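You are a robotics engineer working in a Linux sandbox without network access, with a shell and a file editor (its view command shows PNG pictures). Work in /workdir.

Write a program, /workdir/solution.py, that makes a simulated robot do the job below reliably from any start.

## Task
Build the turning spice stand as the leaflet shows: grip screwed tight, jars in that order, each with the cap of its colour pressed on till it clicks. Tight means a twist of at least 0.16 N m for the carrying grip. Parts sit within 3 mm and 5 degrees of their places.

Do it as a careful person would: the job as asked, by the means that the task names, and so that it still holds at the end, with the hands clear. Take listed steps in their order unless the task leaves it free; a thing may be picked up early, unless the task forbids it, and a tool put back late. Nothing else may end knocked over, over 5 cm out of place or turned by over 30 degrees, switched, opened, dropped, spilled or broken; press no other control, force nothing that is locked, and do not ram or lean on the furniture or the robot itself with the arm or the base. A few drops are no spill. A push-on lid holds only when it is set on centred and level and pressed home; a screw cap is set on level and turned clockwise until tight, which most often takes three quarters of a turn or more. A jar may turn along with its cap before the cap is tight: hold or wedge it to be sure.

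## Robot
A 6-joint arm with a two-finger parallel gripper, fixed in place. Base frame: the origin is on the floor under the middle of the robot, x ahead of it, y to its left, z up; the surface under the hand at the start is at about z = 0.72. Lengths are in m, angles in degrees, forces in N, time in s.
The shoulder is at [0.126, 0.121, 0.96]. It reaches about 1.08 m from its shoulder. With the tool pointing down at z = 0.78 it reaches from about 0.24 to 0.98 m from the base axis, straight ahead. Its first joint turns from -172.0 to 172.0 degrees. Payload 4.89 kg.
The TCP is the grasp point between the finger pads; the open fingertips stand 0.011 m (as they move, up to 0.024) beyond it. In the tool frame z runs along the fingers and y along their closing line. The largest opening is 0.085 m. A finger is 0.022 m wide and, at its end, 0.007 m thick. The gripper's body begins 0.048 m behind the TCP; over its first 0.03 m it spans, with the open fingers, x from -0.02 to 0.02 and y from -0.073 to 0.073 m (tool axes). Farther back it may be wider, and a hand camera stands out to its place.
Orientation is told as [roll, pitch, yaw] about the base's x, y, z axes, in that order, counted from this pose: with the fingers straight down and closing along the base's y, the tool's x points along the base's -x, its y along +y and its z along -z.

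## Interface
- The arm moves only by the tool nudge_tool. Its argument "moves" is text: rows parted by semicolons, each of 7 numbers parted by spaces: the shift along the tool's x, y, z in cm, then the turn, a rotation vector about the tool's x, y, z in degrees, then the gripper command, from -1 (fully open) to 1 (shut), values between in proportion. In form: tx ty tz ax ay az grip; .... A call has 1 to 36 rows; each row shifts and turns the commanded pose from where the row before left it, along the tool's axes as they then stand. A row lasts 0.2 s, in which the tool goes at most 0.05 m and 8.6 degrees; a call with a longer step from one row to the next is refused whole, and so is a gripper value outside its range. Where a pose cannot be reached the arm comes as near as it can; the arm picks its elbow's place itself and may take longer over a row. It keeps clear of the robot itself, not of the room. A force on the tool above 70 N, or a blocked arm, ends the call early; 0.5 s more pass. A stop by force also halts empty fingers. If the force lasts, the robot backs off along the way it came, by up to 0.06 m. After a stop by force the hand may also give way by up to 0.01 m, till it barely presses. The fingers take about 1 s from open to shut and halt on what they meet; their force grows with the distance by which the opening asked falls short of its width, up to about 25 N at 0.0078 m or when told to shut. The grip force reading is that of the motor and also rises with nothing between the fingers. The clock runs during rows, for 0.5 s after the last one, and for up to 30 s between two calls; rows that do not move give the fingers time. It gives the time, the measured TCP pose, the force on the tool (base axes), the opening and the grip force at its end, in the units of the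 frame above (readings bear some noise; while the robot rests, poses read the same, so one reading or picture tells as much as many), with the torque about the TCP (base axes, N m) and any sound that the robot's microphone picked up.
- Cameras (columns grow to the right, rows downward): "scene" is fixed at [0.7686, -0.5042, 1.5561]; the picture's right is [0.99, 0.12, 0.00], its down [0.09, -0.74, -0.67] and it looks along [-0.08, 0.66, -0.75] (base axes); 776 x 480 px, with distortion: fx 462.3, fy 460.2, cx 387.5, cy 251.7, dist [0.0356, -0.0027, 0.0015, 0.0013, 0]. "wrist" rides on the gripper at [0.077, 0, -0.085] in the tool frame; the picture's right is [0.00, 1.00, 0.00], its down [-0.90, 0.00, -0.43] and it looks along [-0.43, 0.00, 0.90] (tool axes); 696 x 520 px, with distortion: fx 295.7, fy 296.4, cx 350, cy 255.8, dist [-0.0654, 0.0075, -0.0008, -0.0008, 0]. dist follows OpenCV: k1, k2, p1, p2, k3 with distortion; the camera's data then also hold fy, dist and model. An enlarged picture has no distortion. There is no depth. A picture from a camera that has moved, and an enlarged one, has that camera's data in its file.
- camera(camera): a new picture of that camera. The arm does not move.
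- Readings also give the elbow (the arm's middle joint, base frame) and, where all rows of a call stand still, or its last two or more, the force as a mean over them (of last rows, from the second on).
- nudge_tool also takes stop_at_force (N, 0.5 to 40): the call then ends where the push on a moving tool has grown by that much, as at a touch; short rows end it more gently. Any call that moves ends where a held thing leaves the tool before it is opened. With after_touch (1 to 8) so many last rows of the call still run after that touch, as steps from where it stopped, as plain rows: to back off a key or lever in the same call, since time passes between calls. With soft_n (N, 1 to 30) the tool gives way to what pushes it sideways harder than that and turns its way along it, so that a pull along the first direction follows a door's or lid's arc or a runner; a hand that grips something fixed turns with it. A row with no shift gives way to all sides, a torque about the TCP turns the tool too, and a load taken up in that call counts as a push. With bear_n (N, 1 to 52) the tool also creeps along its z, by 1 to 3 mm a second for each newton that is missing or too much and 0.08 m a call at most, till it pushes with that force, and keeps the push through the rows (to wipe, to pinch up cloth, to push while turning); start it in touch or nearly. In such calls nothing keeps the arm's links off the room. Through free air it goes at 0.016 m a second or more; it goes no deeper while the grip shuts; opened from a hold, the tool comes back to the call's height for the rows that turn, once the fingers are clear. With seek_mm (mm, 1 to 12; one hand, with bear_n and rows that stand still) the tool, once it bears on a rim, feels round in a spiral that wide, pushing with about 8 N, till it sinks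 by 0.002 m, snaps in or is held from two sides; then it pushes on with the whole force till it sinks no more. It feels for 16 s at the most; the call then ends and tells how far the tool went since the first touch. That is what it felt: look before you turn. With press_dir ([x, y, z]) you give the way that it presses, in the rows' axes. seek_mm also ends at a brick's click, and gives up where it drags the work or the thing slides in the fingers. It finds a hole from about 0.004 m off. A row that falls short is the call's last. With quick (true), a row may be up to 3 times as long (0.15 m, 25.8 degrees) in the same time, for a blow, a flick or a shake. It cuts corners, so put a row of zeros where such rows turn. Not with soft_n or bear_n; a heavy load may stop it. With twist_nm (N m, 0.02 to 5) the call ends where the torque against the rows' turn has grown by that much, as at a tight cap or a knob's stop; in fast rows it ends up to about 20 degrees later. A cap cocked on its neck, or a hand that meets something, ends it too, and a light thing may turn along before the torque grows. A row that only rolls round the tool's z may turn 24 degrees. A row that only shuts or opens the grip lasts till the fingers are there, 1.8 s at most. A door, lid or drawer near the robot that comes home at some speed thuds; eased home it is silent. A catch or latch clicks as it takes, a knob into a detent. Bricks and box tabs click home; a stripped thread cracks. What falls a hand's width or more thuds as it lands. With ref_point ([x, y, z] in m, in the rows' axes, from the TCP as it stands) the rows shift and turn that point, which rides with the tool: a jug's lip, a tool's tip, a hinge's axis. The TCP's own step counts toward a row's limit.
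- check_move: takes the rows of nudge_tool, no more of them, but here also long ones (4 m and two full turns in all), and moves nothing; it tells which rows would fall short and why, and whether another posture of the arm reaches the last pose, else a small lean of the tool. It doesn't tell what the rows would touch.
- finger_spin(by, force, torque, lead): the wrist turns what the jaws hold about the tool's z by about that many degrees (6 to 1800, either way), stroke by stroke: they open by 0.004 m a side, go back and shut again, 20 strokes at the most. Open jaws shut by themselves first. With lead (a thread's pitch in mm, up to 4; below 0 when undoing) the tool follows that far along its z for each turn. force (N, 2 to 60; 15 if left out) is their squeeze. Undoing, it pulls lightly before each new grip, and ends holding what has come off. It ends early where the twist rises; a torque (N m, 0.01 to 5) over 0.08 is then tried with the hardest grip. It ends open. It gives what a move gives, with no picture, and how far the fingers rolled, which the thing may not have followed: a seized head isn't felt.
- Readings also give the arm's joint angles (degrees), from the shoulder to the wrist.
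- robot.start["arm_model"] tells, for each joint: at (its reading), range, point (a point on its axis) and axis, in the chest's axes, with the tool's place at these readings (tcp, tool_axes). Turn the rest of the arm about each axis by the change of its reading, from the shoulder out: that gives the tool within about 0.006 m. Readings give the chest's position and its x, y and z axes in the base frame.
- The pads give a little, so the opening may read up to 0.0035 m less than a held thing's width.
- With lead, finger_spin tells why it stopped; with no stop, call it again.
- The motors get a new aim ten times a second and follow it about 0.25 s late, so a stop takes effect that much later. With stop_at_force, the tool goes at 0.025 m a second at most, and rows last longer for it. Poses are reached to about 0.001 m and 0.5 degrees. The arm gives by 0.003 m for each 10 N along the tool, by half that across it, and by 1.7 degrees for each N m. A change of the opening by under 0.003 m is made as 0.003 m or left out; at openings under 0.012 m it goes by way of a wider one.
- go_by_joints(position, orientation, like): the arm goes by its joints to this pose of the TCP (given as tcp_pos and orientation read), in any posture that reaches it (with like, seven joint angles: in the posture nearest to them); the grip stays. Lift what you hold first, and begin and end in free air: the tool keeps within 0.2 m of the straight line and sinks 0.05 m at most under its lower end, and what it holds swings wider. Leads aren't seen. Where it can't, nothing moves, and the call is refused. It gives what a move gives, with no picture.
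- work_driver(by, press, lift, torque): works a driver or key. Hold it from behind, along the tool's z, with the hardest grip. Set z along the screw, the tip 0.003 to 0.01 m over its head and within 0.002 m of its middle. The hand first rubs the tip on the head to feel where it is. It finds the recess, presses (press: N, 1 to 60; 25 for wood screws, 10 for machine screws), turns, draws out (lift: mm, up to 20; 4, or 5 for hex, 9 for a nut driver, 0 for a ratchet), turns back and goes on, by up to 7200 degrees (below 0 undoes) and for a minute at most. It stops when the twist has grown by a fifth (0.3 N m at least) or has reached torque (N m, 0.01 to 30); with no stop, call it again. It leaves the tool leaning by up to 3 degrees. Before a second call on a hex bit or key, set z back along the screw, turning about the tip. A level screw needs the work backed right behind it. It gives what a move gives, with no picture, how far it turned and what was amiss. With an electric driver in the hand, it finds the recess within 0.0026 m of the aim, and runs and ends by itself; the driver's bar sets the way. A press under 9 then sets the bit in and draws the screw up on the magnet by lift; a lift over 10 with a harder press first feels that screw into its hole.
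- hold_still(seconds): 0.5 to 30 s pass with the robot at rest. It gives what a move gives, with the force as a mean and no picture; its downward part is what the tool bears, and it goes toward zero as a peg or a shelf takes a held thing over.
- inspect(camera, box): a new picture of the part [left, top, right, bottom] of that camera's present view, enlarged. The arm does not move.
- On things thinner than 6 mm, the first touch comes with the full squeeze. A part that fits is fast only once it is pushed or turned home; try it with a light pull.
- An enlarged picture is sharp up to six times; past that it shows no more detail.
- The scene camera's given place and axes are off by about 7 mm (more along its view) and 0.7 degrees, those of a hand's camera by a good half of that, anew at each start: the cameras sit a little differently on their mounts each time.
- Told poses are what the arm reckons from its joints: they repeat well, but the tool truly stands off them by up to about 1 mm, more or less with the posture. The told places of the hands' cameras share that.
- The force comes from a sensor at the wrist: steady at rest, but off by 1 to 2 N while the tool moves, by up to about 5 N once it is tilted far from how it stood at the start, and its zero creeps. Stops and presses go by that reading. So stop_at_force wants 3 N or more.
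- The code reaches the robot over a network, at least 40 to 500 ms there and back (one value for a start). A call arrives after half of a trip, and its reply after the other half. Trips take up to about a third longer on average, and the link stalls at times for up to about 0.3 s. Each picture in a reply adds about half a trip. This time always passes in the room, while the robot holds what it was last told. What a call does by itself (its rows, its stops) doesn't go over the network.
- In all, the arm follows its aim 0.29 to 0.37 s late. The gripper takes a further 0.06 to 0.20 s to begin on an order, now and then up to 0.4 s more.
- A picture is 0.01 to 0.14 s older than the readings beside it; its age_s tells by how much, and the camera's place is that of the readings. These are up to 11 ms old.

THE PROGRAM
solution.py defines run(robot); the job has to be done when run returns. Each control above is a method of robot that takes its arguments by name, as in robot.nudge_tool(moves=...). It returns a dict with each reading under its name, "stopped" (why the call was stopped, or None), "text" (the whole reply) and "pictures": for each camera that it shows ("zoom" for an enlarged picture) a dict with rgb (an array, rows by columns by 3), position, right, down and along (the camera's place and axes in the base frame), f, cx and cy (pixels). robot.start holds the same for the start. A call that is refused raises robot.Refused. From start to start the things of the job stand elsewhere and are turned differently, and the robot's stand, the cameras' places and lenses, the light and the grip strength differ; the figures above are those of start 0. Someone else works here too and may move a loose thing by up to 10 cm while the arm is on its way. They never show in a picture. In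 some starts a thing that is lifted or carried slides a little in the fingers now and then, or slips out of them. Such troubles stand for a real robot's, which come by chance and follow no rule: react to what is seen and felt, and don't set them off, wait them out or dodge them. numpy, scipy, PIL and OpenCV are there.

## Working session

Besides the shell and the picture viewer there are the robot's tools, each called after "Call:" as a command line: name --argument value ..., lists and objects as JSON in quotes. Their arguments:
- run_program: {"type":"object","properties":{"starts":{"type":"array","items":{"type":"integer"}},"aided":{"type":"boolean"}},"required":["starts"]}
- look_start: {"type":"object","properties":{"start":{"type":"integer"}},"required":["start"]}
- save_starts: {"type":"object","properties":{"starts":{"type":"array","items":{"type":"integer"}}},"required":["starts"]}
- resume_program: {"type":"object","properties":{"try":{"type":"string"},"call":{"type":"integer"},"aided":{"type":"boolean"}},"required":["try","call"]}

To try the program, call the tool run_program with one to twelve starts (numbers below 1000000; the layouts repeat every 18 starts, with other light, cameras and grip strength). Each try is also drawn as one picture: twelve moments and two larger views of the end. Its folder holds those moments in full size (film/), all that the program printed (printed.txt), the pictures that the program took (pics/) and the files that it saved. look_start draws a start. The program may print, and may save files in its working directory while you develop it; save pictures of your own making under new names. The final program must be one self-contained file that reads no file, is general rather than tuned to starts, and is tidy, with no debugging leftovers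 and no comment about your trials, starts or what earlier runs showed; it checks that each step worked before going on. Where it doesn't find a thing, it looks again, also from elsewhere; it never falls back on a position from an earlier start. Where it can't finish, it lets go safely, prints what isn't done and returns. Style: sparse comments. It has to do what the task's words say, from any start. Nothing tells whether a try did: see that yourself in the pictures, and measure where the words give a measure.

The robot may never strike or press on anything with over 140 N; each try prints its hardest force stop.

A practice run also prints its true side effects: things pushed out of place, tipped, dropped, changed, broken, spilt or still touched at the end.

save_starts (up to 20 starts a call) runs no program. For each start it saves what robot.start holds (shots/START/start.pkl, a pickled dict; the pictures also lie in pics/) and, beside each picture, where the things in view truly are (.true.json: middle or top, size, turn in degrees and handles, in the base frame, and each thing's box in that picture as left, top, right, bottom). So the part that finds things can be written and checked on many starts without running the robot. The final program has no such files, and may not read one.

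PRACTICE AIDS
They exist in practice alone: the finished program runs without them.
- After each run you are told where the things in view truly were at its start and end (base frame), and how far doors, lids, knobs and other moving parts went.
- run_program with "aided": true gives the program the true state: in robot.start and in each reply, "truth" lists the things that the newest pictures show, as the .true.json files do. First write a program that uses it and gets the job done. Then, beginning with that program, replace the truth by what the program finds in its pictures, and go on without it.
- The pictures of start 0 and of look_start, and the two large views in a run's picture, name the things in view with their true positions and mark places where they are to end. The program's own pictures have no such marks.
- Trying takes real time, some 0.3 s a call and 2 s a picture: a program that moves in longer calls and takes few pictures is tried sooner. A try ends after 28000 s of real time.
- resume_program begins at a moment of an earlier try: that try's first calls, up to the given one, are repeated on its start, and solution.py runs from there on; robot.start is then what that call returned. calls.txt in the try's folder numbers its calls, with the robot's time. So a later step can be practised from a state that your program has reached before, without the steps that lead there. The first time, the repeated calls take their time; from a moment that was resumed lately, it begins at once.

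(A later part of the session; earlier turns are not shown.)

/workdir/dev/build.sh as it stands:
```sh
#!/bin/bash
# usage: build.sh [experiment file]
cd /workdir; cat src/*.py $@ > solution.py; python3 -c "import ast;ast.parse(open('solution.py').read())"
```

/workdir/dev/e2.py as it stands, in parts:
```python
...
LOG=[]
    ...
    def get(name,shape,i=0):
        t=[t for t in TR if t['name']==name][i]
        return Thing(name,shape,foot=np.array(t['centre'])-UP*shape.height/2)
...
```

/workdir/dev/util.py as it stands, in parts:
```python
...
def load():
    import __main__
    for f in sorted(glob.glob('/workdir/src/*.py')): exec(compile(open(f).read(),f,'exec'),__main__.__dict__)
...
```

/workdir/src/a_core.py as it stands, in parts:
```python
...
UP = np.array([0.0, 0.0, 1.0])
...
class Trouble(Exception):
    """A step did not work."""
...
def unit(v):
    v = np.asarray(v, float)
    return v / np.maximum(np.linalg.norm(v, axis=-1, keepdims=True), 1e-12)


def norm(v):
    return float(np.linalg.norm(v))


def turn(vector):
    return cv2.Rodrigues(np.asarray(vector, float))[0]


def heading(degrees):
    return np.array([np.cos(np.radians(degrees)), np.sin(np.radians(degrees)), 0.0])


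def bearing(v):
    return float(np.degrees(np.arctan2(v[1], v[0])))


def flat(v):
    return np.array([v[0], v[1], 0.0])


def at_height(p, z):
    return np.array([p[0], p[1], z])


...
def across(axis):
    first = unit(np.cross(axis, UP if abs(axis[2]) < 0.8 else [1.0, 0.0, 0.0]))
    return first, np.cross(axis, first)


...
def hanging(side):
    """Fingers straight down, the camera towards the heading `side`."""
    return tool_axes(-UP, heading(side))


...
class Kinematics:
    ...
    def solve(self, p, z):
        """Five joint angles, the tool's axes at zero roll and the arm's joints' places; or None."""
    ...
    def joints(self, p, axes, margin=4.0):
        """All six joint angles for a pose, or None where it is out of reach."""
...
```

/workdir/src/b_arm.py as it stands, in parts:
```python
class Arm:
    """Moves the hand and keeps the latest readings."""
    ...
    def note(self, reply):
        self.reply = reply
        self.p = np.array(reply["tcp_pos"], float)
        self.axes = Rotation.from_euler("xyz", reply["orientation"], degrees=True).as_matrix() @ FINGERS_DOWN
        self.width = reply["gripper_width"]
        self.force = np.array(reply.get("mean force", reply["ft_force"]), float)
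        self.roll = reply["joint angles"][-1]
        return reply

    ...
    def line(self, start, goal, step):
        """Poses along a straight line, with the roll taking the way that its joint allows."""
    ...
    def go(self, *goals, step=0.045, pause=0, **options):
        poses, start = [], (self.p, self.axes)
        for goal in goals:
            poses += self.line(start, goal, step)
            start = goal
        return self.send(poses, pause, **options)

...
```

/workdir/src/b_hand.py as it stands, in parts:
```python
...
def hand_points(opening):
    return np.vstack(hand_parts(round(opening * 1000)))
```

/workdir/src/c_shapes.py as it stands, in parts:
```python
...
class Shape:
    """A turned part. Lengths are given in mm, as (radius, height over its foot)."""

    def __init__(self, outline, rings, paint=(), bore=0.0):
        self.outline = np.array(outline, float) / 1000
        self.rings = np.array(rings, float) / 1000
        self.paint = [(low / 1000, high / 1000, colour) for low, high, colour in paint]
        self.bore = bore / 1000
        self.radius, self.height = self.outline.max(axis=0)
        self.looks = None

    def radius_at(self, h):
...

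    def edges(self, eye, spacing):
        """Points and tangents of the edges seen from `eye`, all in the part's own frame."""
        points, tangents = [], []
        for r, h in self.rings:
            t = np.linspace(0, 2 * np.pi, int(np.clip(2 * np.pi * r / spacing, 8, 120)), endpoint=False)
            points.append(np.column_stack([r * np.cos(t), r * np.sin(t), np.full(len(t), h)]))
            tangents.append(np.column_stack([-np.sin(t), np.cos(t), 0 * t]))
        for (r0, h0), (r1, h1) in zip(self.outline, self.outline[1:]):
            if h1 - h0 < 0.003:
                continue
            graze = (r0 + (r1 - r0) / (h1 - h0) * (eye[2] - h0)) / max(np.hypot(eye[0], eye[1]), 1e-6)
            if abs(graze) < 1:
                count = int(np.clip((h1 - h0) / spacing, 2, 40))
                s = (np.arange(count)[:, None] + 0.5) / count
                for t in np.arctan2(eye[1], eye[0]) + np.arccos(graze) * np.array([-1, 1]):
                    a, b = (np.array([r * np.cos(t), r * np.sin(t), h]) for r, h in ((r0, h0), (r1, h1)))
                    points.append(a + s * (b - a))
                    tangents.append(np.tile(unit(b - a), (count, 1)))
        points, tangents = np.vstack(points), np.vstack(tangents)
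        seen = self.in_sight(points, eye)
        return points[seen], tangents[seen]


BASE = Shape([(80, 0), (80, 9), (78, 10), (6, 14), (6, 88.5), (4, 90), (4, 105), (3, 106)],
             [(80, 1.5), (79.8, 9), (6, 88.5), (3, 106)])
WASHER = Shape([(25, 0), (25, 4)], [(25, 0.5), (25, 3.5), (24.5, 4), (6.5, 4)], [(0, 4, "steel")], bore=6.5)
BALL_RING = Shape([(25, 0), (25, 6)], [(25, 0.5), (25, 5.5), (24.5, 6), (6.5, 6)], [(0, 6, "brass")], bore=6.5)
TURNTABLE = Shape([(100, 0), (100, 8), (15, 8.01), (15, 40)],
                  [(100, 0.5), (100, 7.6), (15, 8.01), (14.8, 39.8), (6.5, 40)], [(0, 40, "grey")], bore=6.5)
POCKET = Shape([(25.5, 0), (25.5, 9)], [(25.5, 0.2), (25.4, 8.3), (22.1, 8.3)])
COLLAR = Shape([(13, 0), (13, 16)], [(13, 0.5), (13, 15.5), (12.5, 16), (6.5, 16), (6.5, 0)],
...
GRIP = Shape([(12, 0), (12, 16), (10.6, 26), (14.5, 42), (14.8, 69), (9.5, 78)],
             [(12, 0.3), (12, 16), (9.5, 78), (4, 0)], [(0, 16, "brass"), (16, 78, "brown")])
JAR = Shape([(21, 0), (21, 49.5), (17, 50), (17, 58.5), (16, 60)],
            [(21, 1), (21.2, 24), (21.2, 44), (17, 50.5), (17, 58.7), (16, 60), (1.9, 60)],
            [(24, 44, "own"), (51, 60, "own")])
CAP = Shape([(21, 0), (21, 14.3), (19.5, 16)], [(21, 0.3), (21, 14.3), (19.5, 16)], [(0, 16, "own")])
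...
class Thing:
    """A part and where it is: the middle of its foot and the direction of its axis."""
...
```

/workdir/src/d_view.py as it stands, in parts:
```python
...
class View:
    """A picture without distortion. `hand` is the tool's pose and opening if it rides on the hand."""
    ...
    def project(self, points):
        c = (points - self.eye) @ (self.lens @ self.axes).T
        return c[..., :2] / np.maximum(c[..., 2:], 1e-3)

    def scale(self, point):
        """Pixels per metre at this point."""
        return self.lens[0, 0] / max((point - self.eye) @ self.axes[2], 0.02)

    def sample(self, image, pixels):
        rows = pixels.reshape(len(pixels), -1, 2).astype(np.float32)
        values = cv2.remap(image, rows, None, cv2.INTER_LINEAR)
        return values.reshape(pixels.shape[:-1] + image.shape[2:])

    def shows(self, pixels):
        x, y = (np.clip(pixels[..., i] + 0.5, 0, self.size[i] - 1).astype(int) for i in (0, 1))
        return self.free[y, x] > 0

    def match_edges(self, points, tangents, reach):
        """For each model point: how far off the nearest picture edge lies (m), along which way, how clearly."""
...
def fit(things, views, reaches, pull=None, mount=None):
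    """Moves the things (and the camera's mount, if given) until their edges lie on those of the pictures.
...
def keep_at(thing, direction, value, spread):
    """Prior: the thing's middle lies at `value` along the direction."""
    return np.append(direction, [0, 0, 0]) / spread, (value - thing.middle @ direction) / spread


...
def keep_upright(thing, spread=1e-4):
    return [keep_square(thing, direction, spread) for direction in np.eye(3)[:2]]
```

View /workdir/dev/a.png

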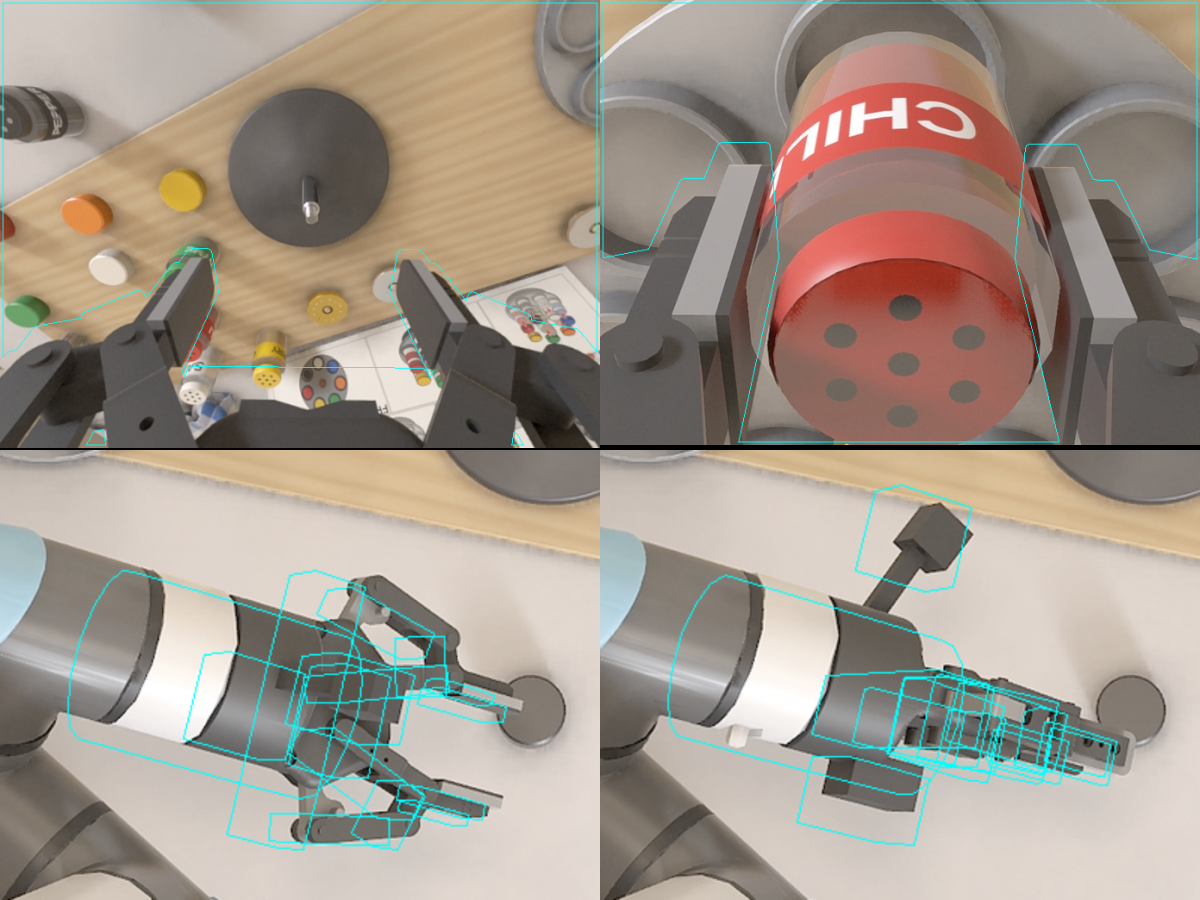

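```bash
cd /workdir; cat > src/e_station.py <<'E'


# ---------------------------------------------------------------- the work place

TABLE_Z, BOARD_Z = 0.720, 0.728
# Outlines as (x from, x to, y from, y to), measured from the post: x along the board, y towards the leaflet.
BOARD = (-0.484, 0.434, -0.103, 0.233)
TABLE = (-0.616, 0.569, -0.355, 0.431)
LEAFLET = (-0.25, 0.19, 0.238, 0.431)
LEAFLET_LEAN, LEAFLET_TOP = 0.36, 1.02
WALLS = (-0.64, 0.45)
PEGS = ((-0.040, 0.160), (0.045, 0.160), (-0.255, 0.173))
PEG = Shape([(12, 0), (12, 12), (4.5, 12.01), (4.5, 20)], [(12, 12)])


def outside(xy, outline):
    """Signed distance to a rectangle."""
    x = np.maximum(outline[0] - xy[..., 0], xy[..., 0] - outline[1])
    y = np.maximum(outline[2] - xy[..., 1], xy[..., 1] - outline[3])
    return corner_distance(x, y)


def corner_distance(a, b):
    return np.hypot(np.maximum(a, 0), np.maximum(b, 0)) + np.minimum(np.maximum(a, b), 0)


def distance_to(thing, points):
    rel = points - thing.foot
    h = rel @ thing.axis
    r = np.sqrt(np.maximum((rel * rel).sum(axis=-1) - h * h, 0))
    return np.min([corner_distance(r - radius, np.maximum(low - h, h - high))
                   for radius, low, high in thing.shape.hull], axis=0)


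class Station:
    """The table with its board, base and leaflet."""

    def __init__(self, post, yaw):
        self.base = Thing("base", BASE, foot=at_height(post, BOARD_Z))
        self.yaw = yaw

    @property
    def axes(self):
        return np.array([heading(self.yaw), heading(self.yaw + 90)])

    def local(self, points):
        return (points - self.base.foot) @ self.axes.T

    def place(self, x, y, z):
        return at_height(self.base.foot + np.array([x, y]) @ self.axes, z)

    def floor(self, points):
        return np.where(outside(self.local(points), BOARD) < 0, BOARD_Z, TABLE_Z)

    def pegs(self):
        return [Thing("peg", PEG, foot=self.place(*xy, BOARD_Z)) for xy in PEGS]

    def leaflet_distance(self, points):
        xy, z = self.local(points), points[..., 2]
        front = (LEAFLET[2] + LEAFLET_LEAN * (z - TABLE_Z) - xy[..., 1]) / np.hypot(1, LEAFLET_LEAN)
        beside = np.maximum(LEAFLET[0] - xy[..., 0], xy[..., 0] - LEAFLET[1])
        return corner_distance(corner_distance(front, beside), z - LEAFLET_TOP)

    def distance(self, points, things=()):
        """How far each point is from the furniture and from the given things."""
        xy, z = self.local(points), points[..., 2]
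        parts = [z - TABLE_Z, corner_distance(outside(xy, BOARD), z - BOARD_Z), self.leaflet_distance(points),
                 xy[..., 0] - WALLS[0], WALLS[1] - xy[..., 1]]
        low, high = points.reshape(-1, 3).min(axis=0), points.reshape(-1, 3).max(axis=0)
        for thing in (self.base, *self.pegs(), *things):
            near = thing.shape.radius + thing.shape.height / 2 + 0.07
            if (thing.middle > low - near).all() and (thing.middle < high + near).all():
                parts.append(distance_to(thing, points))
        return np.min(parts, axis=0)


def from_above(view, image, centre, half, cell, z):
    """The image laid out on the level z round a centre, and where the view covers that."""
    steps = np.arange(-round(half / cell), round(half / cell) + 1) * cell
    x, y = np.meshgrid(centre[0] + steps, centre[1] + steps)
    points = np.stack([x, y, np.full_like(x, z)], axis=-1)
    pixels = view.project(points)
    return view.sample(image, pixels), view.shows(pixels), points


def find_station(view, centre, spread, yaws, cell):
    """Matches the pattern of wooden board, dark base and plain table. Returns the station and the match."""
    image = cv2.GaussianBlur(view.image, (0, 0), 1.0)
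    warmth = np.clip((image[..., 0] - image[..., 2]) / (image.sum(axis=2) + 60), 0, 0.3)
    half = 0.66
    seen, covered, points = from_above(view, warmth, centre, spread + half, cell, BOARD_Z)
    covered = covered.astype(np.float32)
    seen = seen * covered
    size = round(half / cell)
    grid = np.stack([*np.meshgrid(*[np.arange(-size, size + 1) * cell] * 2), np.zeros([2 * size + 1] * 2)], axis=-1)
    best = (-1.0, None)
    for yaw in yaws:
        xy = Station(np.zeros(3), yaw).local(grid)
        radius = np.hypot(xy[..., 0], xy[..., 1])
        weight = (outside(xy, BOARD) < 0.09) * (xy[..., 1] < BOARD[3]) * np.where(radius < 0.11, 3.0, 1.0)
        wood = (outside(xy, BOARD) < 0) * (radius > BASE.radius) * weight
        n, w, s, ss, sw = (cv2.matchTemplate(a, b.astype(np.float32), cv2.TM_CCORR) for a, b in (
            (covered, weight), (covered, wood), (seen, weight), (seen * seen, weight), (seen, wood)))
        n = np.maximum(n, 1)
        match = (sw - s * w / n) / np.sqrt(np.maximum((ss - s * s / n) * (w - w * w / n), 1e-3))
        match *= np.minimum(1, n / (0.35 * weight.sum()))
        row, column = np.unravel_index(match.argmax(), match.shape)
        if match[row, column] > best[0]:
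            best = float(match[row, column]), Station(points[row + size, column + size], yaw)
    return best[1], best[0]


def fit_yaw(station, views):
    """Turns the station about its post until the board's outline lies on that of the pictures."""
    corners = np.array([(BOARD[i], BOARD[j]) for i, j in ((0, 3), (0, 2), (1, 2), (1, 3))])
    s = np.linspace(0.03, 0.97, 60)[:, None]
    for reach in (0.02, 0.012, 0.006, 0.004):
        moment = weight = 0.0
        for view, (a, b) in itertools.product(views, zip(corners, corners[1:])):
            points = np.array([station.place(*xy, BOARD_Z) for xy in a + s * (b - a)])
            points = points[view.shows(view.project(points))]
            if len(points) > 5:
                along = np.tile(unit((b - a) @ station.axes), (len(points), 1))
                off, way, clear, seen = view.match_edges(points, along, reach)
                lever = np.cross(points - station.base.foot, way)[:, 2]
                trust = seen * clear / (1 + (off / (0.4 * reach)) ** 2)
                moment, weight = moment + (trust * lever * off).sum(), weight + (trust * lever ** 2).sum()
        station.yaw += np.degrees(moment / max(weight, 0.01))
E
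python3 - <<'E'
s=open('/workdir/src/c_shapes.py').read()
s=s.replace("paint=(), bore=0.0):","paint=(), hull=None):")
s=s.replace("        self.bore = bore / 1000\n","")
s=s.replace("        self.looks = None\n","        self.hull = np.array(hull, float) / 1000 if hull else [(self.radius, 0.0, self.height)]\n")
s=s.replace(", bore=6.5)",")")
s=s.replace("""BASE = Shape([(80, 0), (80, 9), (78, 10), (6, 14), (6, 88.5), (4, 90), (4, 105), (3, 106)],
             [(80, 1.5), (79.8, 9), (6, 88.5), (3, 106)])""","""BASE = Shape([(80, 0), (80, 9), (78, 10), (6, 15), (6, 88.5), (4, 90), (4, 105), (3, 106)],
             [(80, 1.5), (79.8, 9), (6, 88.5), (3, 106)], hull=[(80, 0, 13), (45, 0, 18), (6, 0, 106)])""")
s=s.replace('''[(0, 40, "grey")])''','''[(0, 40, "grey")],
                  hull=[(100, 0, 17), (15, 0, 40)])''')
s=s.replace('''[(24, 44, "own"), (51, 60, "own")])''','''[(24, 44, "own"), (51, 60, "own")], hull=[(21, 0, 50), (17, 0, 60)])''')
s=s.replace('''[(0, 16, "brass"), (16, 78, "brown")])''','''[(0, 16, "brass"), (16, 78, "brown")],
             hull=[(12, 0, 34), (15, 34, 78)])''')
open('/workdir/src/c_shapes.py','w').write(s)
s=open('/workdir/src/e_station.py').read()
s=s.replace("[(12, 12)])","[(12, 12)], hull=[(12, 0, 12), (4.5, 0, 20)])")
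open('/workdir/src/e_station.py','w').write(s)
E
cat > dev/st.py <<'E'
from util import *;load();import time
for s in range(18):
    d=pickle.load(open(f'shots/{s}/start.pkl','rb'));v=View(d['pictures']['scene'])
    t=[t for t in json.load(open(f'shots/{s}/pics/000_scene.true.json'))['things'] if t['name']=='ball ring'][0]
    post=np.array(t['centre'])-.045*heading(-45)-.16*heading(45)
    c=v.eye+v.axes[2]*(BOARD_Z-v.eye[2])/v.axes[2][2];t0=time.time()
    st,q=find_station(v,c,.45,np.arange(-180,180,4.),.012)
    print(s,round(q,2),st.yaw,((st.base.foot-post)[:2]*1000).round(),round(norm((c-post)[:2]),2),round(time.time()-t0,1),end=' | ')
E
python3 dev/st.py
```

```text
0 0.7 -44.0 [-4.  5.] 0.07 0.4 | 1 0.74 -44.0 [-26.  -0.] 0.09 0.4 | 2 0.68 -44.0 [-1.  8.] 0.07 0.4 | 3 0.7 -44.0 [-3.  8.] 0.1 0.4 | 4 0.69 -44.0 [-8. 36.] 0.11 0.4 | 5 0.65 -48.0 [ 7. 23.] 0.07 0.4 | 6 0.66 -44.0 [-17.   7.] 0.1 0.4 | 7 0.59 152.0 [-434. -375.] 0.07 0.4 | 8 0.58 -44.0 [ 2. 11.] 0.11 0.4 | 9 0.55 48.0 [ 105. -381.] 0.09 0.4 | 10 0.77 -44.0 [-1. -5.] 0.06 0.4 | 11 0.62 -44.0 [-1. 21.] 0.05 0.5 | 12 0.75 -44.0 [-15.  -0.] 0.07 0.5 | 13 0.8 -44.0 [-4.  8.] 0.08 0.5 | 14 0.57 -44.0 [ 3. -0.] 0.1 0.5 | 15 0.77 -44.0 [-5. 11.] 0.12 0.5 | 16 0.71 -48.0 [-6. -6.] 0.1 0.5 | 17 0.74 -44.0 [  3. -14.] 0.11 0.4 | 
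```

```bash
cd /workdir; sed -i 's/find_station(v,c,.45,np.arange(-180,180,4.),.012)/find_station(v,c,.3,bearing(c)-90+np.arange(-75,76,2.),.01)/' dev/st.py; python3 dev/st.py
cat > src/f_motion.py <<'E'


# ---------------------------------------------------------------- free ways

class Cell:
    """The robot in its station: what is where, what the hand holds, and which ways are free."""

    def __init__(self, robot):
        self.robot, self.arm = robot, Arm(robot)
        self.station = None
        self.mount = np.zeros(6)
        self.wide = View(robot.start["pictures"]["wrist"])
        self.wide_pose = self.arm.p, self.arm.axes
        self.things = []
        self.held = None

    def obstacles(self, *but):
        return [thing for thing in self.things if thing.foot is not None and thing not in but]

    def arm_spheres(self, p, axes):
        found = self.arm.model.solve(p, axes[:, 2])
        if found is None:
            return None
        elbow, fore, knuckle, wrist = found[2]
        left, link = unit(knuckle - fore), unit(wrist - knuckle)
        runs = [(elbow, fore, 8), (fore - 0.02 * left, knuckle, 4), (knuckle - 0.02 * link, wrist, 4),
                (wrist - 0.02 * axes[:, 2], wrist + 0.04 * axes[:, 2], 3), (elbow, elbow + 0.16 * left, 3)]
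        return np.vstack([np.linspace(*run) for run in runs])

    def room(self, poses, points, things):
        """The clearance of the arm and of these points of the hand at each pose."""
        spheres = [self.arm_spheres(*pose) for pose in poses]
        if any(centres is None for centres in spheres):
            return np.full(len(poses), -1.0)
        hand = np.array([p + points @ axes.T for p, axes in poses])
        return np.minimum(self.station.distance(hand, things).min(axis=1),
                          self.station.distance(np.array(spheres), things).min(axis=1) - 0.058)

    def load_points(self):
        points = hand_points(self.arm.width if self.held else self.arm.opening)
        return np.vstack([points, self.held.skin()]) if self.held else points

    def within_reach(self, p, axes):
        """The nearest place to p, towards the robot, that the hand gets to."""
        for back in np.arange(0, 0.5, 0.02):
            q = p - back * unit(flat(p))
            if self.arm.model.joints(q, axes, margin=5.0) is not None:
                return q
        return p

    def route(self, goal):
        """Corners of a free way from here to the goal, or None."""
        start = self.arm.p, self.arm.axes
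        points, things = self.load_points(), self.obstacles()
        hang = max(-(points @ axes[2]).min() for _, axes in (start, goal))
        over_jars = BOARD_Z + JAR.height + 0.016 + hang
        ways = [[goal]] if min(start[0][2], goal[0][2]) > over_jars or norm(goal[0] - start[0]) < 0.03 else []
        for detour, lift in itertools.product((False, True), (0.0, 0.04, 0.08, 0.13, 0.2)):
            raised = [(self.within_reach(at_height(p, max(p[2], over_jars + lift)), axes), axes)
                      for p, axes in (start, goal)]
            if detour:
                front = at_height(self.station.place(0, -0.17, 0), over_jars + lift)
                raised.insert(1, (front, hanging(bearing(front) + 90)))
            ways.append(raised + [goal])
        for way in ways:
            corners = [start]
            for pose in way:
                if norm(pose[0] - corners[-1][0]) > 1e-4 or norm(pose[1] - corners[-1][1]) > 1e-4:
                    corners.append(pose)
            try:
                poses = [start] + [pose for a, b in zip(corners, corners[1:]) for pose in self.arm.line(a, b, 0.015)]
            except Trouble:
                continue
            room = self.room(poses, points, things)
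            places = np.array([p for p, _ in poses])
            needed = [end_room - 0.0015 + 0.1 * np.linalg.norm(places - end, axis=1)
                      for end_room, end in ((room[0], start[0]), (room[-1], goal[0]))]
            if (room > np.minimum(np.min(needed, axis=0), 0.012)).all() and room[-1] > 0:
                return corners[1:]
        return None

    def travel(self, p, axes):
        way = self.route((p, axes))
        if way is None:
            raise Trouble("no free way")
        reply = self.arm.go(*way, pause=1)
        if reply["stopped"] or norm(self.arm.p - p) > 0.01:
            raise Trouble(f"the arm did not get through: {reply['stopped']}")

    def take(self, reply, name):
        self.arm.note(reply)
        return View(reply["pictures"][name], (self.arm.p, self.arm.axes, self.arm.width), self.mount)

    def look(self):
        return self.take(self.robot.camera(camera="wrist"), "wrist")

    def look_closely(self, point, radius):
        """An enlarged picture of the hand's camera round this point."""
        p, axes = self.wide_pose
        point = p + axes @ (self.arm.axes.T @ (point - self.arm.p) - self.mount[:3])
        half = max(radius * self.wide.scale(point), self.wide.size[1] / 12) * self.wide.size / self.wide.size[1]
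        half = np.minimum(half, self.wide.size / 2)
        centre = np.clip(self.wide.project(point), half, self.wide.size - half)
        box = [int(v) for v in (*(centre - half), *(centre + half))]
        return self.take(self.robot.inspect(camera="wrist", box=box), "zoom")
E
python3 - <<'E'
s=open('/workdir/src/c_shapes.py').read()
s=s.replace('''    def edges(self, eye, spacing):
        frame''','''    def skin(self):
        """Points on the rims of the thing's hull."""
        first, second = across(self.axis)
        rims = []
        for radius, low, high in self.shape.hull:
            t = np.linspace(0, 2 * np.pi, int(12 + 300 * radius), endpoint=False)[:, None]
            ring = radius * (np.cos(t) * first + np.sin(t) * second)
            rims += [self.point(h) + ring for h in np.linspace(low, high, int((high - low) / 0.02) + 2)]
        return np.vstack(rims)

    def edges(self, eye, spacing):
        frame''')
open('/workdir/src/c_shapes.py','w').write(s)
s=open('/workdir/src/b_arm.py').read()
s=s.replace('''        self.reply = reply
''','''        self.reply = reply
        if "tcp_pos" not in reply:
            return reply
''')
s=s.replace('''            poses += self.line(start, goal, step)
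''','''            poses += poses[-1:] + self.line(start, goal, step)
''')
s=s.replace("        self.roll = reply[\"joint angles\"][-1]\n","")
open('/workdir/src/b_arm.py','w').write(s)
E
cat > dev/e3.py <<'E'

import pickle,time
def run(robot):
    try: run2(robot)
    finally: print(' '*2500)
def run2(robot):
    t0=time.time();c=Cell(robot);arm=c.arm;LOG=[]
    v=View(robot.start['pictures']['scene']);ce=v.eye+v.axes[2]*(BOARD_Z-v.eye[2])/v.axes[2][2]
    st,q=find_station(v,ce,.3,bearing(ce)-90+np.arange(-75,76,2.),.01);c.station=st
    def shot():
        r=robot.camera(camera='wrist')
        if not LOG: print(r.keys())
        LOG.append(dict(pic=r['pictures']['wrist'],p=arm.p,axes=arm.axes,width=arm.width,truth=r.get('truth')));return c.take(r,'wrist')
    front=st.yaw-90
    c.travel(st.place(0,0,.96),hanging(front));V=[shot()]
    st2,q2=find_station(V[0],st.base.foot,.07,st.yaw+np.arange(-8,9,1.),.005);c.station=st=st2
    print(q,q2,st.yaw,fit([st.base],V,[.008]*4+[.004]*3,lambda t:keep_upright(t)+[keep_at(t,UP,BOARD_Z+.053,.002)]))
    for side,tilt in ((-90,0),(0,-28),(0,22),(80,0)):
        ax=hanging(front+side);ax=turn(ax[:,1]*np.radians(tilt))@ax
        p=st.base.point(.042)-.13*ax[:,2]
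        try: c.travel(p,ax);V.append(shot())
        except Trouble as e: print(side,tilt,e)
    print(fit([st.base],V,[.008]*4+[.004]*4+[.002]*3+[.001]*3+[.0005]*3,keep_upright,c.mount),c.mount[:3]*1000,np.degrees(c.mount[3:]),st.base.foot)
    for x,y in ((.33,.1),(.33,-.13),(0,-.13),(-.36,-.13),(-.38,.1)):
        ax=hanging(front);p=c.within_reach(st.place(x,y,.99),ax)
        try: c.travel(p,ax);V.append(shot())
        except Trouble as e: print(x,y,e)
    fit_yaw(st,V);print(st.yaw,time.time()-t0,arm.reply['time'])
    pickle.dump(dict(log=LOG,mount=c.mount,post=st.base.foot,yaw=st.yaw,truth=robot.start.get('truth')),open('log.pkl','wb'))
E
dev/build.sh dev/e3.py
```

```text
0 0.7 -46.366023315129496 [-2.  9.] 0.07 0.4 | 1 0.75 -45.446996804547666 [-30.  -2.] 0.09 0.4 | 2 0.68 -45.098874902489776 [-1.  8.] 0.07 0.4 | 3 0.7 -44.51036886743738 [-5.  4.] 0.1 0.4 | 4 0.72 -44.88167974918169 [-14.  28.] 0.11 0.4 | 5 0.67 -45.83907824562993 [13. 11.] 0.07 0.4 | 6 0.67 -44.84114504521676 [-15.   9.] 0.1 0.5 | 7 0.53 -44.96861718420313 [-12. -11.] 0.07 0.4 | 8 0.59 -44.271322108298044 [0. 7.] 0.11 0.5 | 9 0.55 -45.330487620950535 [-1.  3.] 0.09 0.5 | 10 0.78 -45.65648073246966 [-7.  5.] 0.06 0.4 | 11 0.62 -44.38910880117676 [-5. 15.] 0.05 0.5 | 12 0.76 -45.63818194538316 [-7. -0.] 0.07 0.5 | 13 0.8 -45.51012536799155 [ 4. 10.] 0.08 0.4 | 14 0.58 -45.7501938371489 [ 5. -4.] 0.1 0.5 | 15 0.77 -44.26389401247889 [-1.  5.] 0.12 0.5 | 16 0.73 -45.7239427207067 [ -8. -10.] 0.1 0.5 | 17 0.75 -45.19624027633521 [ 5. -8.] 0.11 0.5 | 
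```

Call:
run_program --starts '[0,2,3,4,5,9,10,13,16]' --aided true

```text
start 0: the program crashed; ended at 40 s after 20 calls; force stops 0; side effects: none; picture: runs/006_start0/film.png
truly, at the start (base frame, m): bearing washer middle [0.694, 0.34, 0.742], turned -45.0 degrees; ball ring middle [0.754, 0.28, 0.743], turned -45.0 degrees; bearing washer middle [0.55, 0.501, 0.742], turned -45.0 degrees; turntable middle [0.354, 0.407, 0.748], turned 85.0 degrees; brass collar middle [0.476, 0.559, 0.736], turned -25.0 degrees; salt jar middle [0.924, 0.022, 0.758], turned -31.0 degrees; pepper jar middle [1.054, 0.132, 0.75], turned 103.0 degrees; chilli jar middle [0.822, 0.106, 0.758], turned -45.0 degrees; curry jar middle [0.809, 0.245, 0.758], turned 124.0 degrees; thyme jar middle [0.87, 0.188, 0.758], turned 157.0 degrees; ginger jar middle [1.037, -0.01, 0.754], turned 104.0 degrees; toothpick jar middle [0.865, 0.065, 0.758], turned -57.0 degrees; carrying grip middle [0.583, 0.603, 0.735], turned 68.0 degrees; white jar cap middle [0.695, -0.123, 0.728], turned 12.0 degrees; black jar cap middle [0.457, 0.104, 0.728], turned 173.0 degrees; red jar cap middle [0.758, -0.079, 0.736], turned 128.0 degrees
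truly, at the end (base frame, m): bearing washer middle [0.694, 0.34, 0.742], turned -45.0 degrees; ball ring middle [0.754, 0.28, 0.743], turned -45.0 degrees; bearing washer middle [0.55, 0.501, 0.742], turned -45.0 degrees; turntable middle [0.354, 0.407, 0.748], turned 85.0 degrees; brass collar middle [0.476, 0.559, 0.736], turned -25.0 degrees; salt jar middle [0.924, 0.022, 0.758], turned -31.0 degrees; pepper jar middle [1.054, 0.132, 0.75], turned 103.0 degrees; chilli jar middle [0.822, 0.106, 0.758], turned -45.0 degrees; curry jar middle [0.809, 0.245, 0.758], turned 124.0 degrees; thyme jar middle [0.87, 0.188, 0.758], turned 157.0 degrees; ginger jar middle [1.037, -0.01, 0.754], turned 104.0 degrees; toothpick jar middle [0.865, 0.065, 0.758], turned -57.0 degrees; carrying grip middle [0.583, 0.603, 0.735], turned 68.0 degrees; white jar cap middle [0.695, -0.123, 0.728], turned 12.0 degrees; black jar cap middle [0.457, 0.104, 0.728], turned 173.0 degrees; red jar cap middle [0.758, -0.079, 0.736], turned 128.0 degrees
                                                                                                                                                                                                                                                                                                                                                                                                                                                                                                                                                                                                                                                                                                                                                                                                                                                                                                                                                                                                                                                                                                                                                                                                                                                                                                                                                                                                   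                                                                                                                                                                                                                                                                                                                                                                                                                                                                                                                                                                                                                                                         
Traceback (most recent call last):
  File "solution.py", line 729, in run
    try: run2(robot)
         ~~~~^^^^^^^
  File "solution.py", line 753, in run2
    fit_yaw(st,V);print(st.yaw,time.time()-t0,arm.reply['time'])
                                              ~~~~~~~~~^^^^^^^^
KeyError: 'time'

start 2: the program crashed; ended at 32 s after 20 calls; force stops 0; side effects: none; picture: runs/006_start2/film.png
truly, at the start (base frame, m): bearing washer middle [0.552, 0.411, 0.742], turned -45.0 degrees; ball ring middle [0.612, 0.351, 0.743], turned -45.0 degrees; bearing washer middle [0.409, 0.571, 0.742], turned -45.0 degrees; turntable middle [0.234, 0.476, 0.748], turned -102.0 degrees; brass collar middle [0.441, 0.641, 0.728], turned 46.0 degrees; salt jar middle [0.897, 0.225, 0.746], turned 94.0 degrees; pepper jar middle [0.713, 0.048, 0.758], turned -13.0 degrees; chilli jar middle [0.66, 0.17, 0.758], turned 22.0 degrees; curry jar middle [0.706, 0.257, 0.758], turned -45.0 degrees; thyme jar middle [0.632, 0.277, 0.758], turned -75.0 degrees; ginger jar middle [0.791, 0.242, 0.758], turned 80.0 degrees; toothpick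 jar middle [0.883, 0.027, 0.741], turned -141.0 degrees; carrying grip middle [0.281, 0.718, 0.743], turned -4.0 degrees; white jar cap middle [0.606, -0.116, 0.728], turned 51.0 degrees; black jar cap middle [0.52, 0.124, 0.736], turned -45.0 degrees; red jar cap middle [0.706, -0.096, 0.735], turned 4.0 degrees
truly, at the end (base frame, m): bearing washer middle [0.552, 0.411, 0.742], turned -45.0 degrees; ball ring middle [0.612, 0.351, 0.743], turned -45.0 degrees; bearing washer middle [0.409, 0.571, 0.742], turned -45.0 degrees; turntable middle [0.234, 0.476, 0.748], turned -102.0 degrees; brass collar middle [0.441, 0.641, 0.728], turned 46.0 degrees; salt jar middle [0.897, 0.225, 0.746], turned 94.0 degrees; pepper jar middle [0.713, 0.048, 0.758], turned -13.0 degrees; chilli jar middle [0.66, 0.17, 0.758], turned 22.0 degrees; curry jar middle [0.706, 0.257, 0.758], turned -45.0 degrees; thyme jar middle [0.632, 0.277, 0.758], turned -75.0 degrees; ginger jar middle [0.791, 0.242, 0.758], turned 80.0 degrees; toothpick jar middle [0.883, 0.027, 0.741], turned -141.0 degrees; carrying grip middle [0.281, 0.718, 0.743], turned -4.0 degrees; white jar cap middle [0.606, -0.116, 0.728], turned 51.0 degrees; black jar cap middle [0.52, 0.124, 0.736], turned -45.0 degrees; red jar cap middle [0.706, -0.096, 0.735], turned 4.0 degrees
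                                                                                                                                                                                                                                                                                                                                                                                                                                                                                                                                                                                                                                                                                                                                                                                                                                                                                                                                                                                                                                                                                                                                                                                                                                                                                                                                                                                                                                                                                                                                                                                                                                                                                                                                                                                                                                                                                                                                                                                                                                                            
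Traceback (most recent call last):
  File "solution.py", line 729, in run
    try: run2(robot)
         ~~~~^^^^^^^
  File "solution.py", line 753, in run2
    fit_yaw(st,V);print(st.yaw,time.time()-t0,arm.reply['time'])
                                              ~~~~~~~~~^^^^^^^^
KeyError: 'time'

start 3: the program crashed; ended at 36 s after 20 calls; force stops 0; side effects: none; picture: runs/006_start3/film.png
truly, at the start (base frame, m): bearing washer middle [0.764, 0.34, 0.742], turned -45.0 degrees; ball ring middle [0.824, 0.28, 0.743], turned -45.0 degrees; bearing washer middle [0.621, 0.501, 0.742], turned -45.0 degrees; turntable middle [0.479, 0.395, 0.748], turned -45.0 degrees; brass collar middle [0.554, 0.651, 0.734], turned -58.0 degrees; salt jar middle [0.919, -0.016, 0.758], turned -51.0 degrees; pepper jar middle [0.941, 0.164, 0.758], turned -138.0 degrees; chilli jar middle [1.063, 0.036, 0.758], turned 103.0 degrees; curry jar middle [0.889, 0.247, 0.758], turned -43.0 degrees; thyme jar middle [0.864, 0.12, 0.758], turned 167.0 degrees; ginger jar middle [1.078, 0.19, 0.743], turned -64.0 degrees; toothpick jar middle [0.983, -0.048, 0.758], turned -85.0 degrees; carrying grip middle [0.458, 0.64, 0.743], turned 10.0 degrees; white jar cap middle [0.833, 0.047, 0.736], turned -136.0 degrees; black jar cap middle [0.524, 0.226, 0.736], turned 37.0 degrees; red jar cap middle [0.798, -0.094, 0.732], turned 113.0 degrees
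truly, at the end (base frame, m): bearing washer middle [0.764, 0.34, 0.742], turned -45.0 degrees; ball ring middle [0.824, 0.28, 0.743], turned -45.0 degrees; bearing washer middle [0.621, 0.501, 0.742], turned -45.0 degrees; turntable middle [0.479, 0.395, 0.748], turned -45.0 degrees; brass collar middle [0.554, 0.651, 0.734], turned -58.0 degrees; salt jar middle [0.919, -0.016, 0.758], turned -51.0 degrees; pepper jar middle [0.941, 0.164, 0.758], turned -138.0 degrees; chilli jar middle [1.063, 0.036, 0.758], turned 103.0 degrees; curry jar middle [0.889, 0.247, 0.758], turned -43.0 degrees; thyme jar middle [0.864, 0.12, 0.758], turned 167.0 degrees; ginger jar middle [1.078, 0.19, 0.743], turned -64.0 degrees; toothpick jar middle [0.983, -0.048, 0.758], turned -85.0 degrees; carrying grip middle [0.458, 0.64, 0.743], turned 10.0 degrees; white jar cap middle [0.833, 0.047, 0.736], turned -136.0 degrees; black jar cap middle [0.524, 0.226, 0.736], turned 37.0 degrees; red jar cap middle [0.798, -0.094, 0.732], turned 113.0 degrees
                                                                                                                                                                                                                                                                                                                                                                                                                                                                                                                                                                                                                                                                                                                                                                                                                                                                                                                                                                                                                                                                                                                                                                                                                                                                                                                                                                                               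                                                                                                                                                                                                                                                                                                                                                                                                                                                                                                                                                                                                                                                             
Traceback (most recent call last):
  File "solution.py", line 729, in run
    try: run2(robot)
         ~~~~^^^^^^^
  File "solution.py", line 753, in run2
    fit_yaw(st,V);print(st.yaw,time.time()-t0,arm.reply['time'])
                                              ~~~~~~~~~^^^^^^^^
KeyError: 'time'

start 4: the program crashed; ended at 32 s after 20 calls; force stops 0; side effects: none; picture: runs/006_start4/film.png
truly, at the start (base frame, m): bearing washer middle [0.658, 0.375, 0.742], turned -45.0 degrees; ball ring middle [0.718, 0.315, 0.743], turned -45.0 degrees; bearing washer middle [0.515, 0.536, 0.742], turned -45.0 degrees; turntable middle [0.324, 0.448, 0.748], turned 112.0 degrees; brass collar middle [0.384, 0.739, 0.733], turned -10.0 degrees; salt jar middle [0.786, 0.122, 0.758], turned 50.0 degrees; pepper jar middle [0.686, 0.071, 0.758], turned -45.0 degrees; chilli jar middle [0.932, -0.014, 0.758], turned -139.0 degrees; curry jar middle [0.812, 0.221, 0.758], turned -45.0 degrees; thyme jar middle [0.693, 0.156, 0.758], turned -178.0 degrees; ginger jar middle [0.93, 0.262, 0.741], turned -40.0 degrees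; toothpick jar middle [0.841, 0.05, 0.758], turned 142.0 degrees; carrying grip middle [0.356, 0.66, 0.743], turned -161.0 degrees; white jar cap middle [0.75, 0.03, 0.736], turned -82.0 degrees; black jar cap middle [0.593, 0.076, 0.736], turned 53.0 degrees; red jar cap middle [0.604, -0.041, 0.728], turned -45.0 degrees
truly, at the end (base frame, m): bearing washer middle [0.658, 0.375, 0.742], turned -45.0 degrees; ball ring middle [0.718, 0.315, 0.743], turned -45.0 degrees; bearing washer middle [0.515, 0.536, 0.742], turned -45.0 degrees; turntable middle [0.324, 0.448, 0.748], turned 112.0 degrees; brass collar middle [0.384, 0.739, 0.733], turned -10.0 degrees; salt jar middle [0.786, 0.122, 0.758], turned 50.0 degrees; pepper jar middle [0.686, 0.071, 0.758], turned -45.0 degrees; chilli jar middle [0.932, -0.014, 0.758], turned -139.0 degrees; curry jar middle [0.812, 0.221, 0.758], turned -45.0 degrees; thyme jar middle [0.693, 0.156, 0.758], turned -178.0 degrees; ginger jar middle [0.93, 0.262, 0.741], turned -40.0 degrees; toothpick jar middle [0.841, 0.05, 0.758], turned 142.0 degrees; carrying grip middle [0.356, 0.66, 0.743], turned -161.0 degrees; white jar cap middle [0.75, 0.03, 0.736], turned -82.0 degrees; black jar cap middle [0.593, 0.076, 0.736], turned 53.0 degrees; red jar cap middle [0.604, -0.041, 0.728], turned -45.0 degrees
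                                                                                                                                                                                                                                                                                                                                                                                                                                                                                                                                                                                                                                                                                                                                                                                                                                                                                                                                                                                                                                                                                                                                                                                                                                                                                                                                                                                                                                                                                                                                                                                                                                                                                                                                                                                                                                                                                                                                                                                                                                                            
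Traceback (most recent call last):
  File "solution.py", line 729, in run
    try: run2(robot)
         ~~~~^^^^^^^
  File "solution.py", line 753, in run2
    fit_yaw(st,V);print(st.yaw,time.time()-t0,arm.reply['time'])
                                              ~~~~~~~~~^^^^^^^^
KeyError: 'time'

start 5: the program crashed; ended at 38 s after 20 calls; force stops 0; side effects: none; picture: runs/006_start5/film.png
truly, at the start (base frame, m): bearing washer middle [0.623, 0.411, 0.742], turned -45.0 degrees; ball ring middle [0.683, 0.351, 0.743], turned -45.0 degrees; bearing washer middle [0.479, 0.571, 0.742], turned -45.0 degrees; turntable middle [0.264, 0.407, 0.748], turned -172.0 degrees; brass collar middle [0.291, 0.692, 0.736], turned 58.0 degrees; salt jar middle [0.96, 0.132, 0.758], turned 124.0 degrees; pepper jar middle [0.832, 0.192, 0.758], turned -127.0 degrees; chilli jar middle [0.758, 0.122, 0.758], turned -153.0 degrees; curry jar middle [0.746, 0.315, 0.758], turned 26.0 degrees; thyme jar middle [0.501, 0.434, 0.758], turned 114.0 degrees; ginger jar middle [0.89, 0.059, 0.758], turned 131.0 degrees; toothpick jar middle [0.883, 0.305, 0.741], turned 143.0 degrees; carrying grip middle [0.263, 0.829, 0.735], turned 126.0 degrees; white jar cap middle [0.675, -0.039, 0.732], turned -42.0 degrees; black jar cap middle [0.416, 0.153, 0.728], turned -113.0 degrees; red jar cap middle [0.848, -0.054, 0.732], turned -72.0 degrees
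truly, at the end (base frame, m): bearing washer middle [0.623, 0.411, 0.742], turned -45.0 degrees; ball ring middle [0.683, 0.351, 0.743], turned -45.0 degrees; bearing washer middle [0.479, 0.571, 0.742], turned -45.0 degrees; turntable middle [0.264, 0.407, 0.748], turned -172.0 degrees; brass collar middle [0.291, 0.692, 0.736], turned 58.0 degrees; salt jar middle [0.96, 0.132, 0.758], turned 124.0 degrees; pepper jar middle [0.832, 0.192, 0.758], turned -127.0 degrees; chilli jar middle [0.758, 0.122, 0.758], turned -153.0 degrees; curry jar middle [0.746, 0.315, 0.758], turned 26.0 degrees; thyme jar middle [0.501, 0.434, 0.758], turned 114.0 degrees; ginger jar middle [0.89, 0.059, 0.758], turned 131.0 degrees; toothpick jar middle [0.883, 0.305, 0.741], turned 143.0 degrees; carrying grip middle [0.263, 0.829, 0.735], turned 126.0 degrees; white jar cap middle [0.675, -0.039, 0.732], turned -42.0 degrees; black jar cap middle [0.416, 0.153, 0.728], turned -113.0 degrees; red jar cap middle [0.848, -0.054, 0.732], turned -72.0 degrees
                                                                                                                                                                                                                                                                                                                                                                                                                                                                                                                                                                                                                                                                                                                                                                                                                                                                                                                                                                                                                                                                                                                                                                                                                                                                                                                                                                                           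                                                                                                                                                                                                                                                                                                                                                                                                                                                                                                                                                                                                                                                                 
Traceback (most recent call last):
  File "solution.py", line 729, in run
    try: run2(robot)
         ~~~~^^^^^^^
  File "solution.py", line 753, in run2
    fit_yaw(st,V);print(st.yaw,time.time()-t0,arm.reply['time'])
                                              ~~~~~~~~~^^^^^^^^
KeyError: 'time'

start 9: the program crashed; ended at 34 s after 20 calls; force stops 0; side effects: none; picture: runs/006_start9/film.png
truly, at the start (base frame, m): bearing washer middle [0.729, 0.305, 0.742], turned -45.0 degrees; ball ring middle [0.789, 0.245, 0.743], turned -45.0 degrees; bearing washer middle [0.585, 0.465, 0.742], turned -45.0 degrees; turntable middle [0.362, 0.441, 0.748], turned -41.0 degrees; brass collar middle [0.517, 0.621, 0.733], turned -33.0 degrees; salt jar middle [1.009, -0.111, 0.754], turned -138.0 degrees; pepper jar middle [1.091, -0.066, 0.741], turned 42.0 degrees; chilli jar middle [0.858, 0.088, 0.758], turned -150.0 degrees; curry jar middle [0.883, 0.151, 0.758], turned -45.0 degrees; thyme jar middle [0.833, 0.185, 0.758], turned -45.0 degrees; ginger jar middle [0.882, -0.036, 0.758], turned -50.0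 degrees; toothpick jar middle [0.985, 0.104, 0.758], turned 70.0 degrees; carrying grip middle [0.544, 0.575, 0.741], turned 33.0 degrees; white jar cap middle [0.752, -0.035, 0.736], turned 141.0 degrees; black jar cap middle [0.444, 0.219, 0.736], turned 78.0 degrees; red jar cap middle [0.699, -0.122, 0.728], turned -22.0 degrees
truly, at the end (base frame, m): bearing washer middle [0.729, 0.305, 0.742], turned -45.0 degrees; ball ring middle [0.789, 0.245, 0.743], turned -45.0 degrees; bearing washer middle [0.585, 0.465, 0.742], turned -45.0 degrees; turntable middle [0.362, 0.441, 0.748], turned -41.0 degrees; brass collar middle [0.517, 0.621, 0.733], turned -33.0 degrees; salt jar middle [1.009, -0.111, 0.754], turned -138.0 degrees; pepper jar middle [1.091, -0.066, 0.741], turned 42.0 degrees; chilli jar middle [0.858, 0.088, 0.758], turned -150.0 degrees; curry jar middle [0.883, 0.151, 0.758], turned -45.0 degrees; thyme jar middle [0.833, 0.185, 0.758], turned -45.0 degrees; ginger jar middle [0.882, -0.036, 0.758], turned -50.0 degrees; toothpick jar middle [0.985, 0.104, 0.758], turned 70.0 degrees; carrying grip middle [0.544, 0.575, 0.741], turned 33.0 degrees; white jar cap middle [0.752, -0.035, 0.736], turned 141.0 degrees; black jar cap middle [0.444, 0.219, 0.736], turned 78.0 degrees; red jar cap middle [0.699, -0.122, 0.728], turned -22.0 degrees
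                                                                                                                                                                                                                                                                                                                                                                                                                                                                                                                                                                                                                                                                                                                                                                                                                                                                                                                                                                                                                                                                                                                                                                                                                                                                                                                                                                                                                                                                                                                                                                                                                                                                                                                                                                                                                                                                                                                                                                                                                                                            
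Traceback (most recent call last):
  File "solution.py", line 729, in run
    try: run2(robot)
         ~~~~^^^^^^^
  File "solution.py", line 753, in run2
    fit_yaw(st,V);print(st.yaw,time.time()-t0,arm.reply['time'])
                                              ~~~~~~~~~^^^^^^^^
KeyError: 'time'

start 10: the program crashed; ended at 35 s after 20 calls; force stops 0; side effects: none; picture: runs/006_start10/film.png
truly, at the start (base frame, m): bearing washer middle [0.764, 0.482, 0.742], turned -45.0 degrees; ball ring middle [0.824, 0.421, 0.743], turned -45.0 degrees; bearing washer middle [0.621, 0.642, 0.742], turned -45.0 degrees; turntable middle [0.389, 0.502, 0.748], turned 12.0 degrees; brass collar middle [0.479, 0.811, 0.736], turned 131.0 degrees; salt jar middle [0.902, 0.243, 0.758], turned 129.0 degrees; pepper jar middle [0.989, 0.337, 0.758], turned -33.0 degrees; chilli jar middle [1.03, 0.182, 0.758], turned -109.0 degrees; curry jar middle [0.896, 0.323, 0.758], turned 137.0 degrees; thyme jar middle [0.839, 0.301, 0.758], turned -45.0 degrees; ginger jar middle [1.111, 0.08, 0.741], turned -133.0 degrees; toothpick jar middle [1.056, 0.264, 0.758], turned -33.0 degrees; carrying grip middle [0.482, 0.739, 0.743], turned -152.0 degrees; white jar cap middle [0.732, 0.065, 0.728], turned -56.0 degrees; black jar cap middle [0.703, 0.151, 0.733], turned 40.0 degrees; red jar cap middle [0.873, 0.121, 0.736], turned 67.0 degrees
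truly, at the end (base frame, m): bearing washer middle [0.764, 0.482, 0.742], turned -45.0 degrees; ball ring middle [0.824, 0.421, 0.743], turned -45.0 degrees; bearing washer middle [0.621, 0.642, 0.742], turned -45.0 degrees; turntable middle [0.389, 0.502, 0.748], turned 12.0 degrees; brass collar middle [0.479, 0.811, 0.736], turned 131.0 degrees; salt jar middle [0.902, 0.243, 0.758], turned 129.0 degrees; pepper jar middle [0.989, 0.337, 0.758], turned -33.0 degrees; chilli jar middle [1.03, 0.182, 0.758], turned -109.0 degrees; curry jar middle [0.896, 0.323, 0.758], turned 137.0 degrees; thyme jar middle [0.839, 0.301, 0.758], turned -45.0 degrees; ginger jar middle [1.111, 0.08, 0.741], turned -133.0 degrees; toothpick jar middle [1.056, 0.264, 0.758], turned -33.0 degrees; carrying grip middle [0.482, 0.739, 0.743], turned -152.0 degrees; white jar cap middle [0.732, 0.065, 0.728], turned -56.0 degrees; black jar cap middle [0.703, 0.151, 0.733], turned 40.0 degrees; red jar cap middle [0.873, 0.121, 0.736], turned 67.0 degrees
                                                                                                                                                                                                                                                                                                                                                                                                                                                                                                                                                                                                                                                                                                                                                                                                                                                                                                                                                                                                                                                                                                                                                                                                                                                                                                                                                                                               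                                                                                                                                                                                                                                                                                                                                                                                                                                                                                                                                                                                                                                                             
Traceback (most recent call last):
  File "solution.py", line 729, in run
    try: run2(robot)
         ~~~~^^^^^^^
  File "solution.py", line 753, in run2
    fit_yaw(st,V);print(st.yaw,time.time()-t0,arm.reply['time'])
                                              ~~~~~~~~~^^^^^^^^
KeyError: 'time'

start 13: the program crashed; ended at 31 s after 20 calls; force stops 0; side effects: none; picture: runs/006_start13/film.png
truly, at the start (base frame, m): bearing washer middle [0.729, 0.446, 0.742], turned -45.0 degrees; ball ring middle [0.789, 0.386, 0.743], turned -45.0 degrees; bearing washer middle [0.585, 0.607, 0.742], turned -45.0 degrees; turntable middle [0.321, 0.553, 0.748], turned 139.0 degrees; brass collar middle [0.568, 0.709, 0.733], turned 165.0 degrees; salt jar middle [1.087, 0.245, 0.747], turned 141.0 degrees; pepper jar middle [0.942, 0.296, 0.758], turned 47.0 degrees; chilli jar middle [0.879, 0.146, 0.758], turned -154.0 degrees; curry jar middle [0.631, 0.511, 0.758], turned -127.0 degrees; thyme jar middle [0.799, 0.239, 0.758], turned 40.0 degrees; ginger jar middle [0.959, 0.209, 0.758], turned -167.0 degrees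; toothpick jar middle [1.047, 0.115, 0.758], turned 42.0 degrees; carrying grip middle [0.386, 0.714, 0.743], turned -8.0 degrees; white jar cap middle [0.811, -0.076, 0.728], turned -87.0 degrees; black jar cap middle [0.581, 0.12, 0.728], turned -131.0 degrees; red jar cap middle [0.933, 0.024, 0.736], turned -53.0 degrees
truly, at the end (base frame, m): bearing washer middle [0.729, 0.446, 0.742], turned -45.0 degrees; ball ring middle [0.789, 0.386, 0.743], turned -45.0 degrees; bearing washer middle [0.585, 0.607, 0.742], turned -45.0 degrees; turntable middle [0.321, 0.553, 0.748], turned 139.0 degrees; brass collar middle [0.568, 0.709, 0.733], turned 165.0 degrees; salt jar middle [1.087, 0.245, 0.747], turned 141.0 degrees; pepper jar middle [0.942, 0.296, 0.758], turned 47.0 degrees; chilli jar middle [0.879, 0.146, 0.758], turned -154.0 degrees; curry jar middle [0.631, 0.511, 0.758], turned -127.0 degrees; thyme jar middle [0.799, 0.239, 0.758], turned 40.0 degrees; ginger jar middle [0.959, 0.209, 0.758], turned -167.0 degrees; toothpick jar middle [1.047, 0.115, 0.758], turned 42.0 degrees; carrying grip middle [0.386, 0.714, 0.743], turned -8.0 degrees; white jar cap middle [0.811, -0.076, 0.728], turned -87.0 degrees; black jar cap middle [0.581, 0.12, 0.728], turned -131.0 degrees; red jar cap middle [0.933, 0.024, 0.736], turned -53.0 degrees
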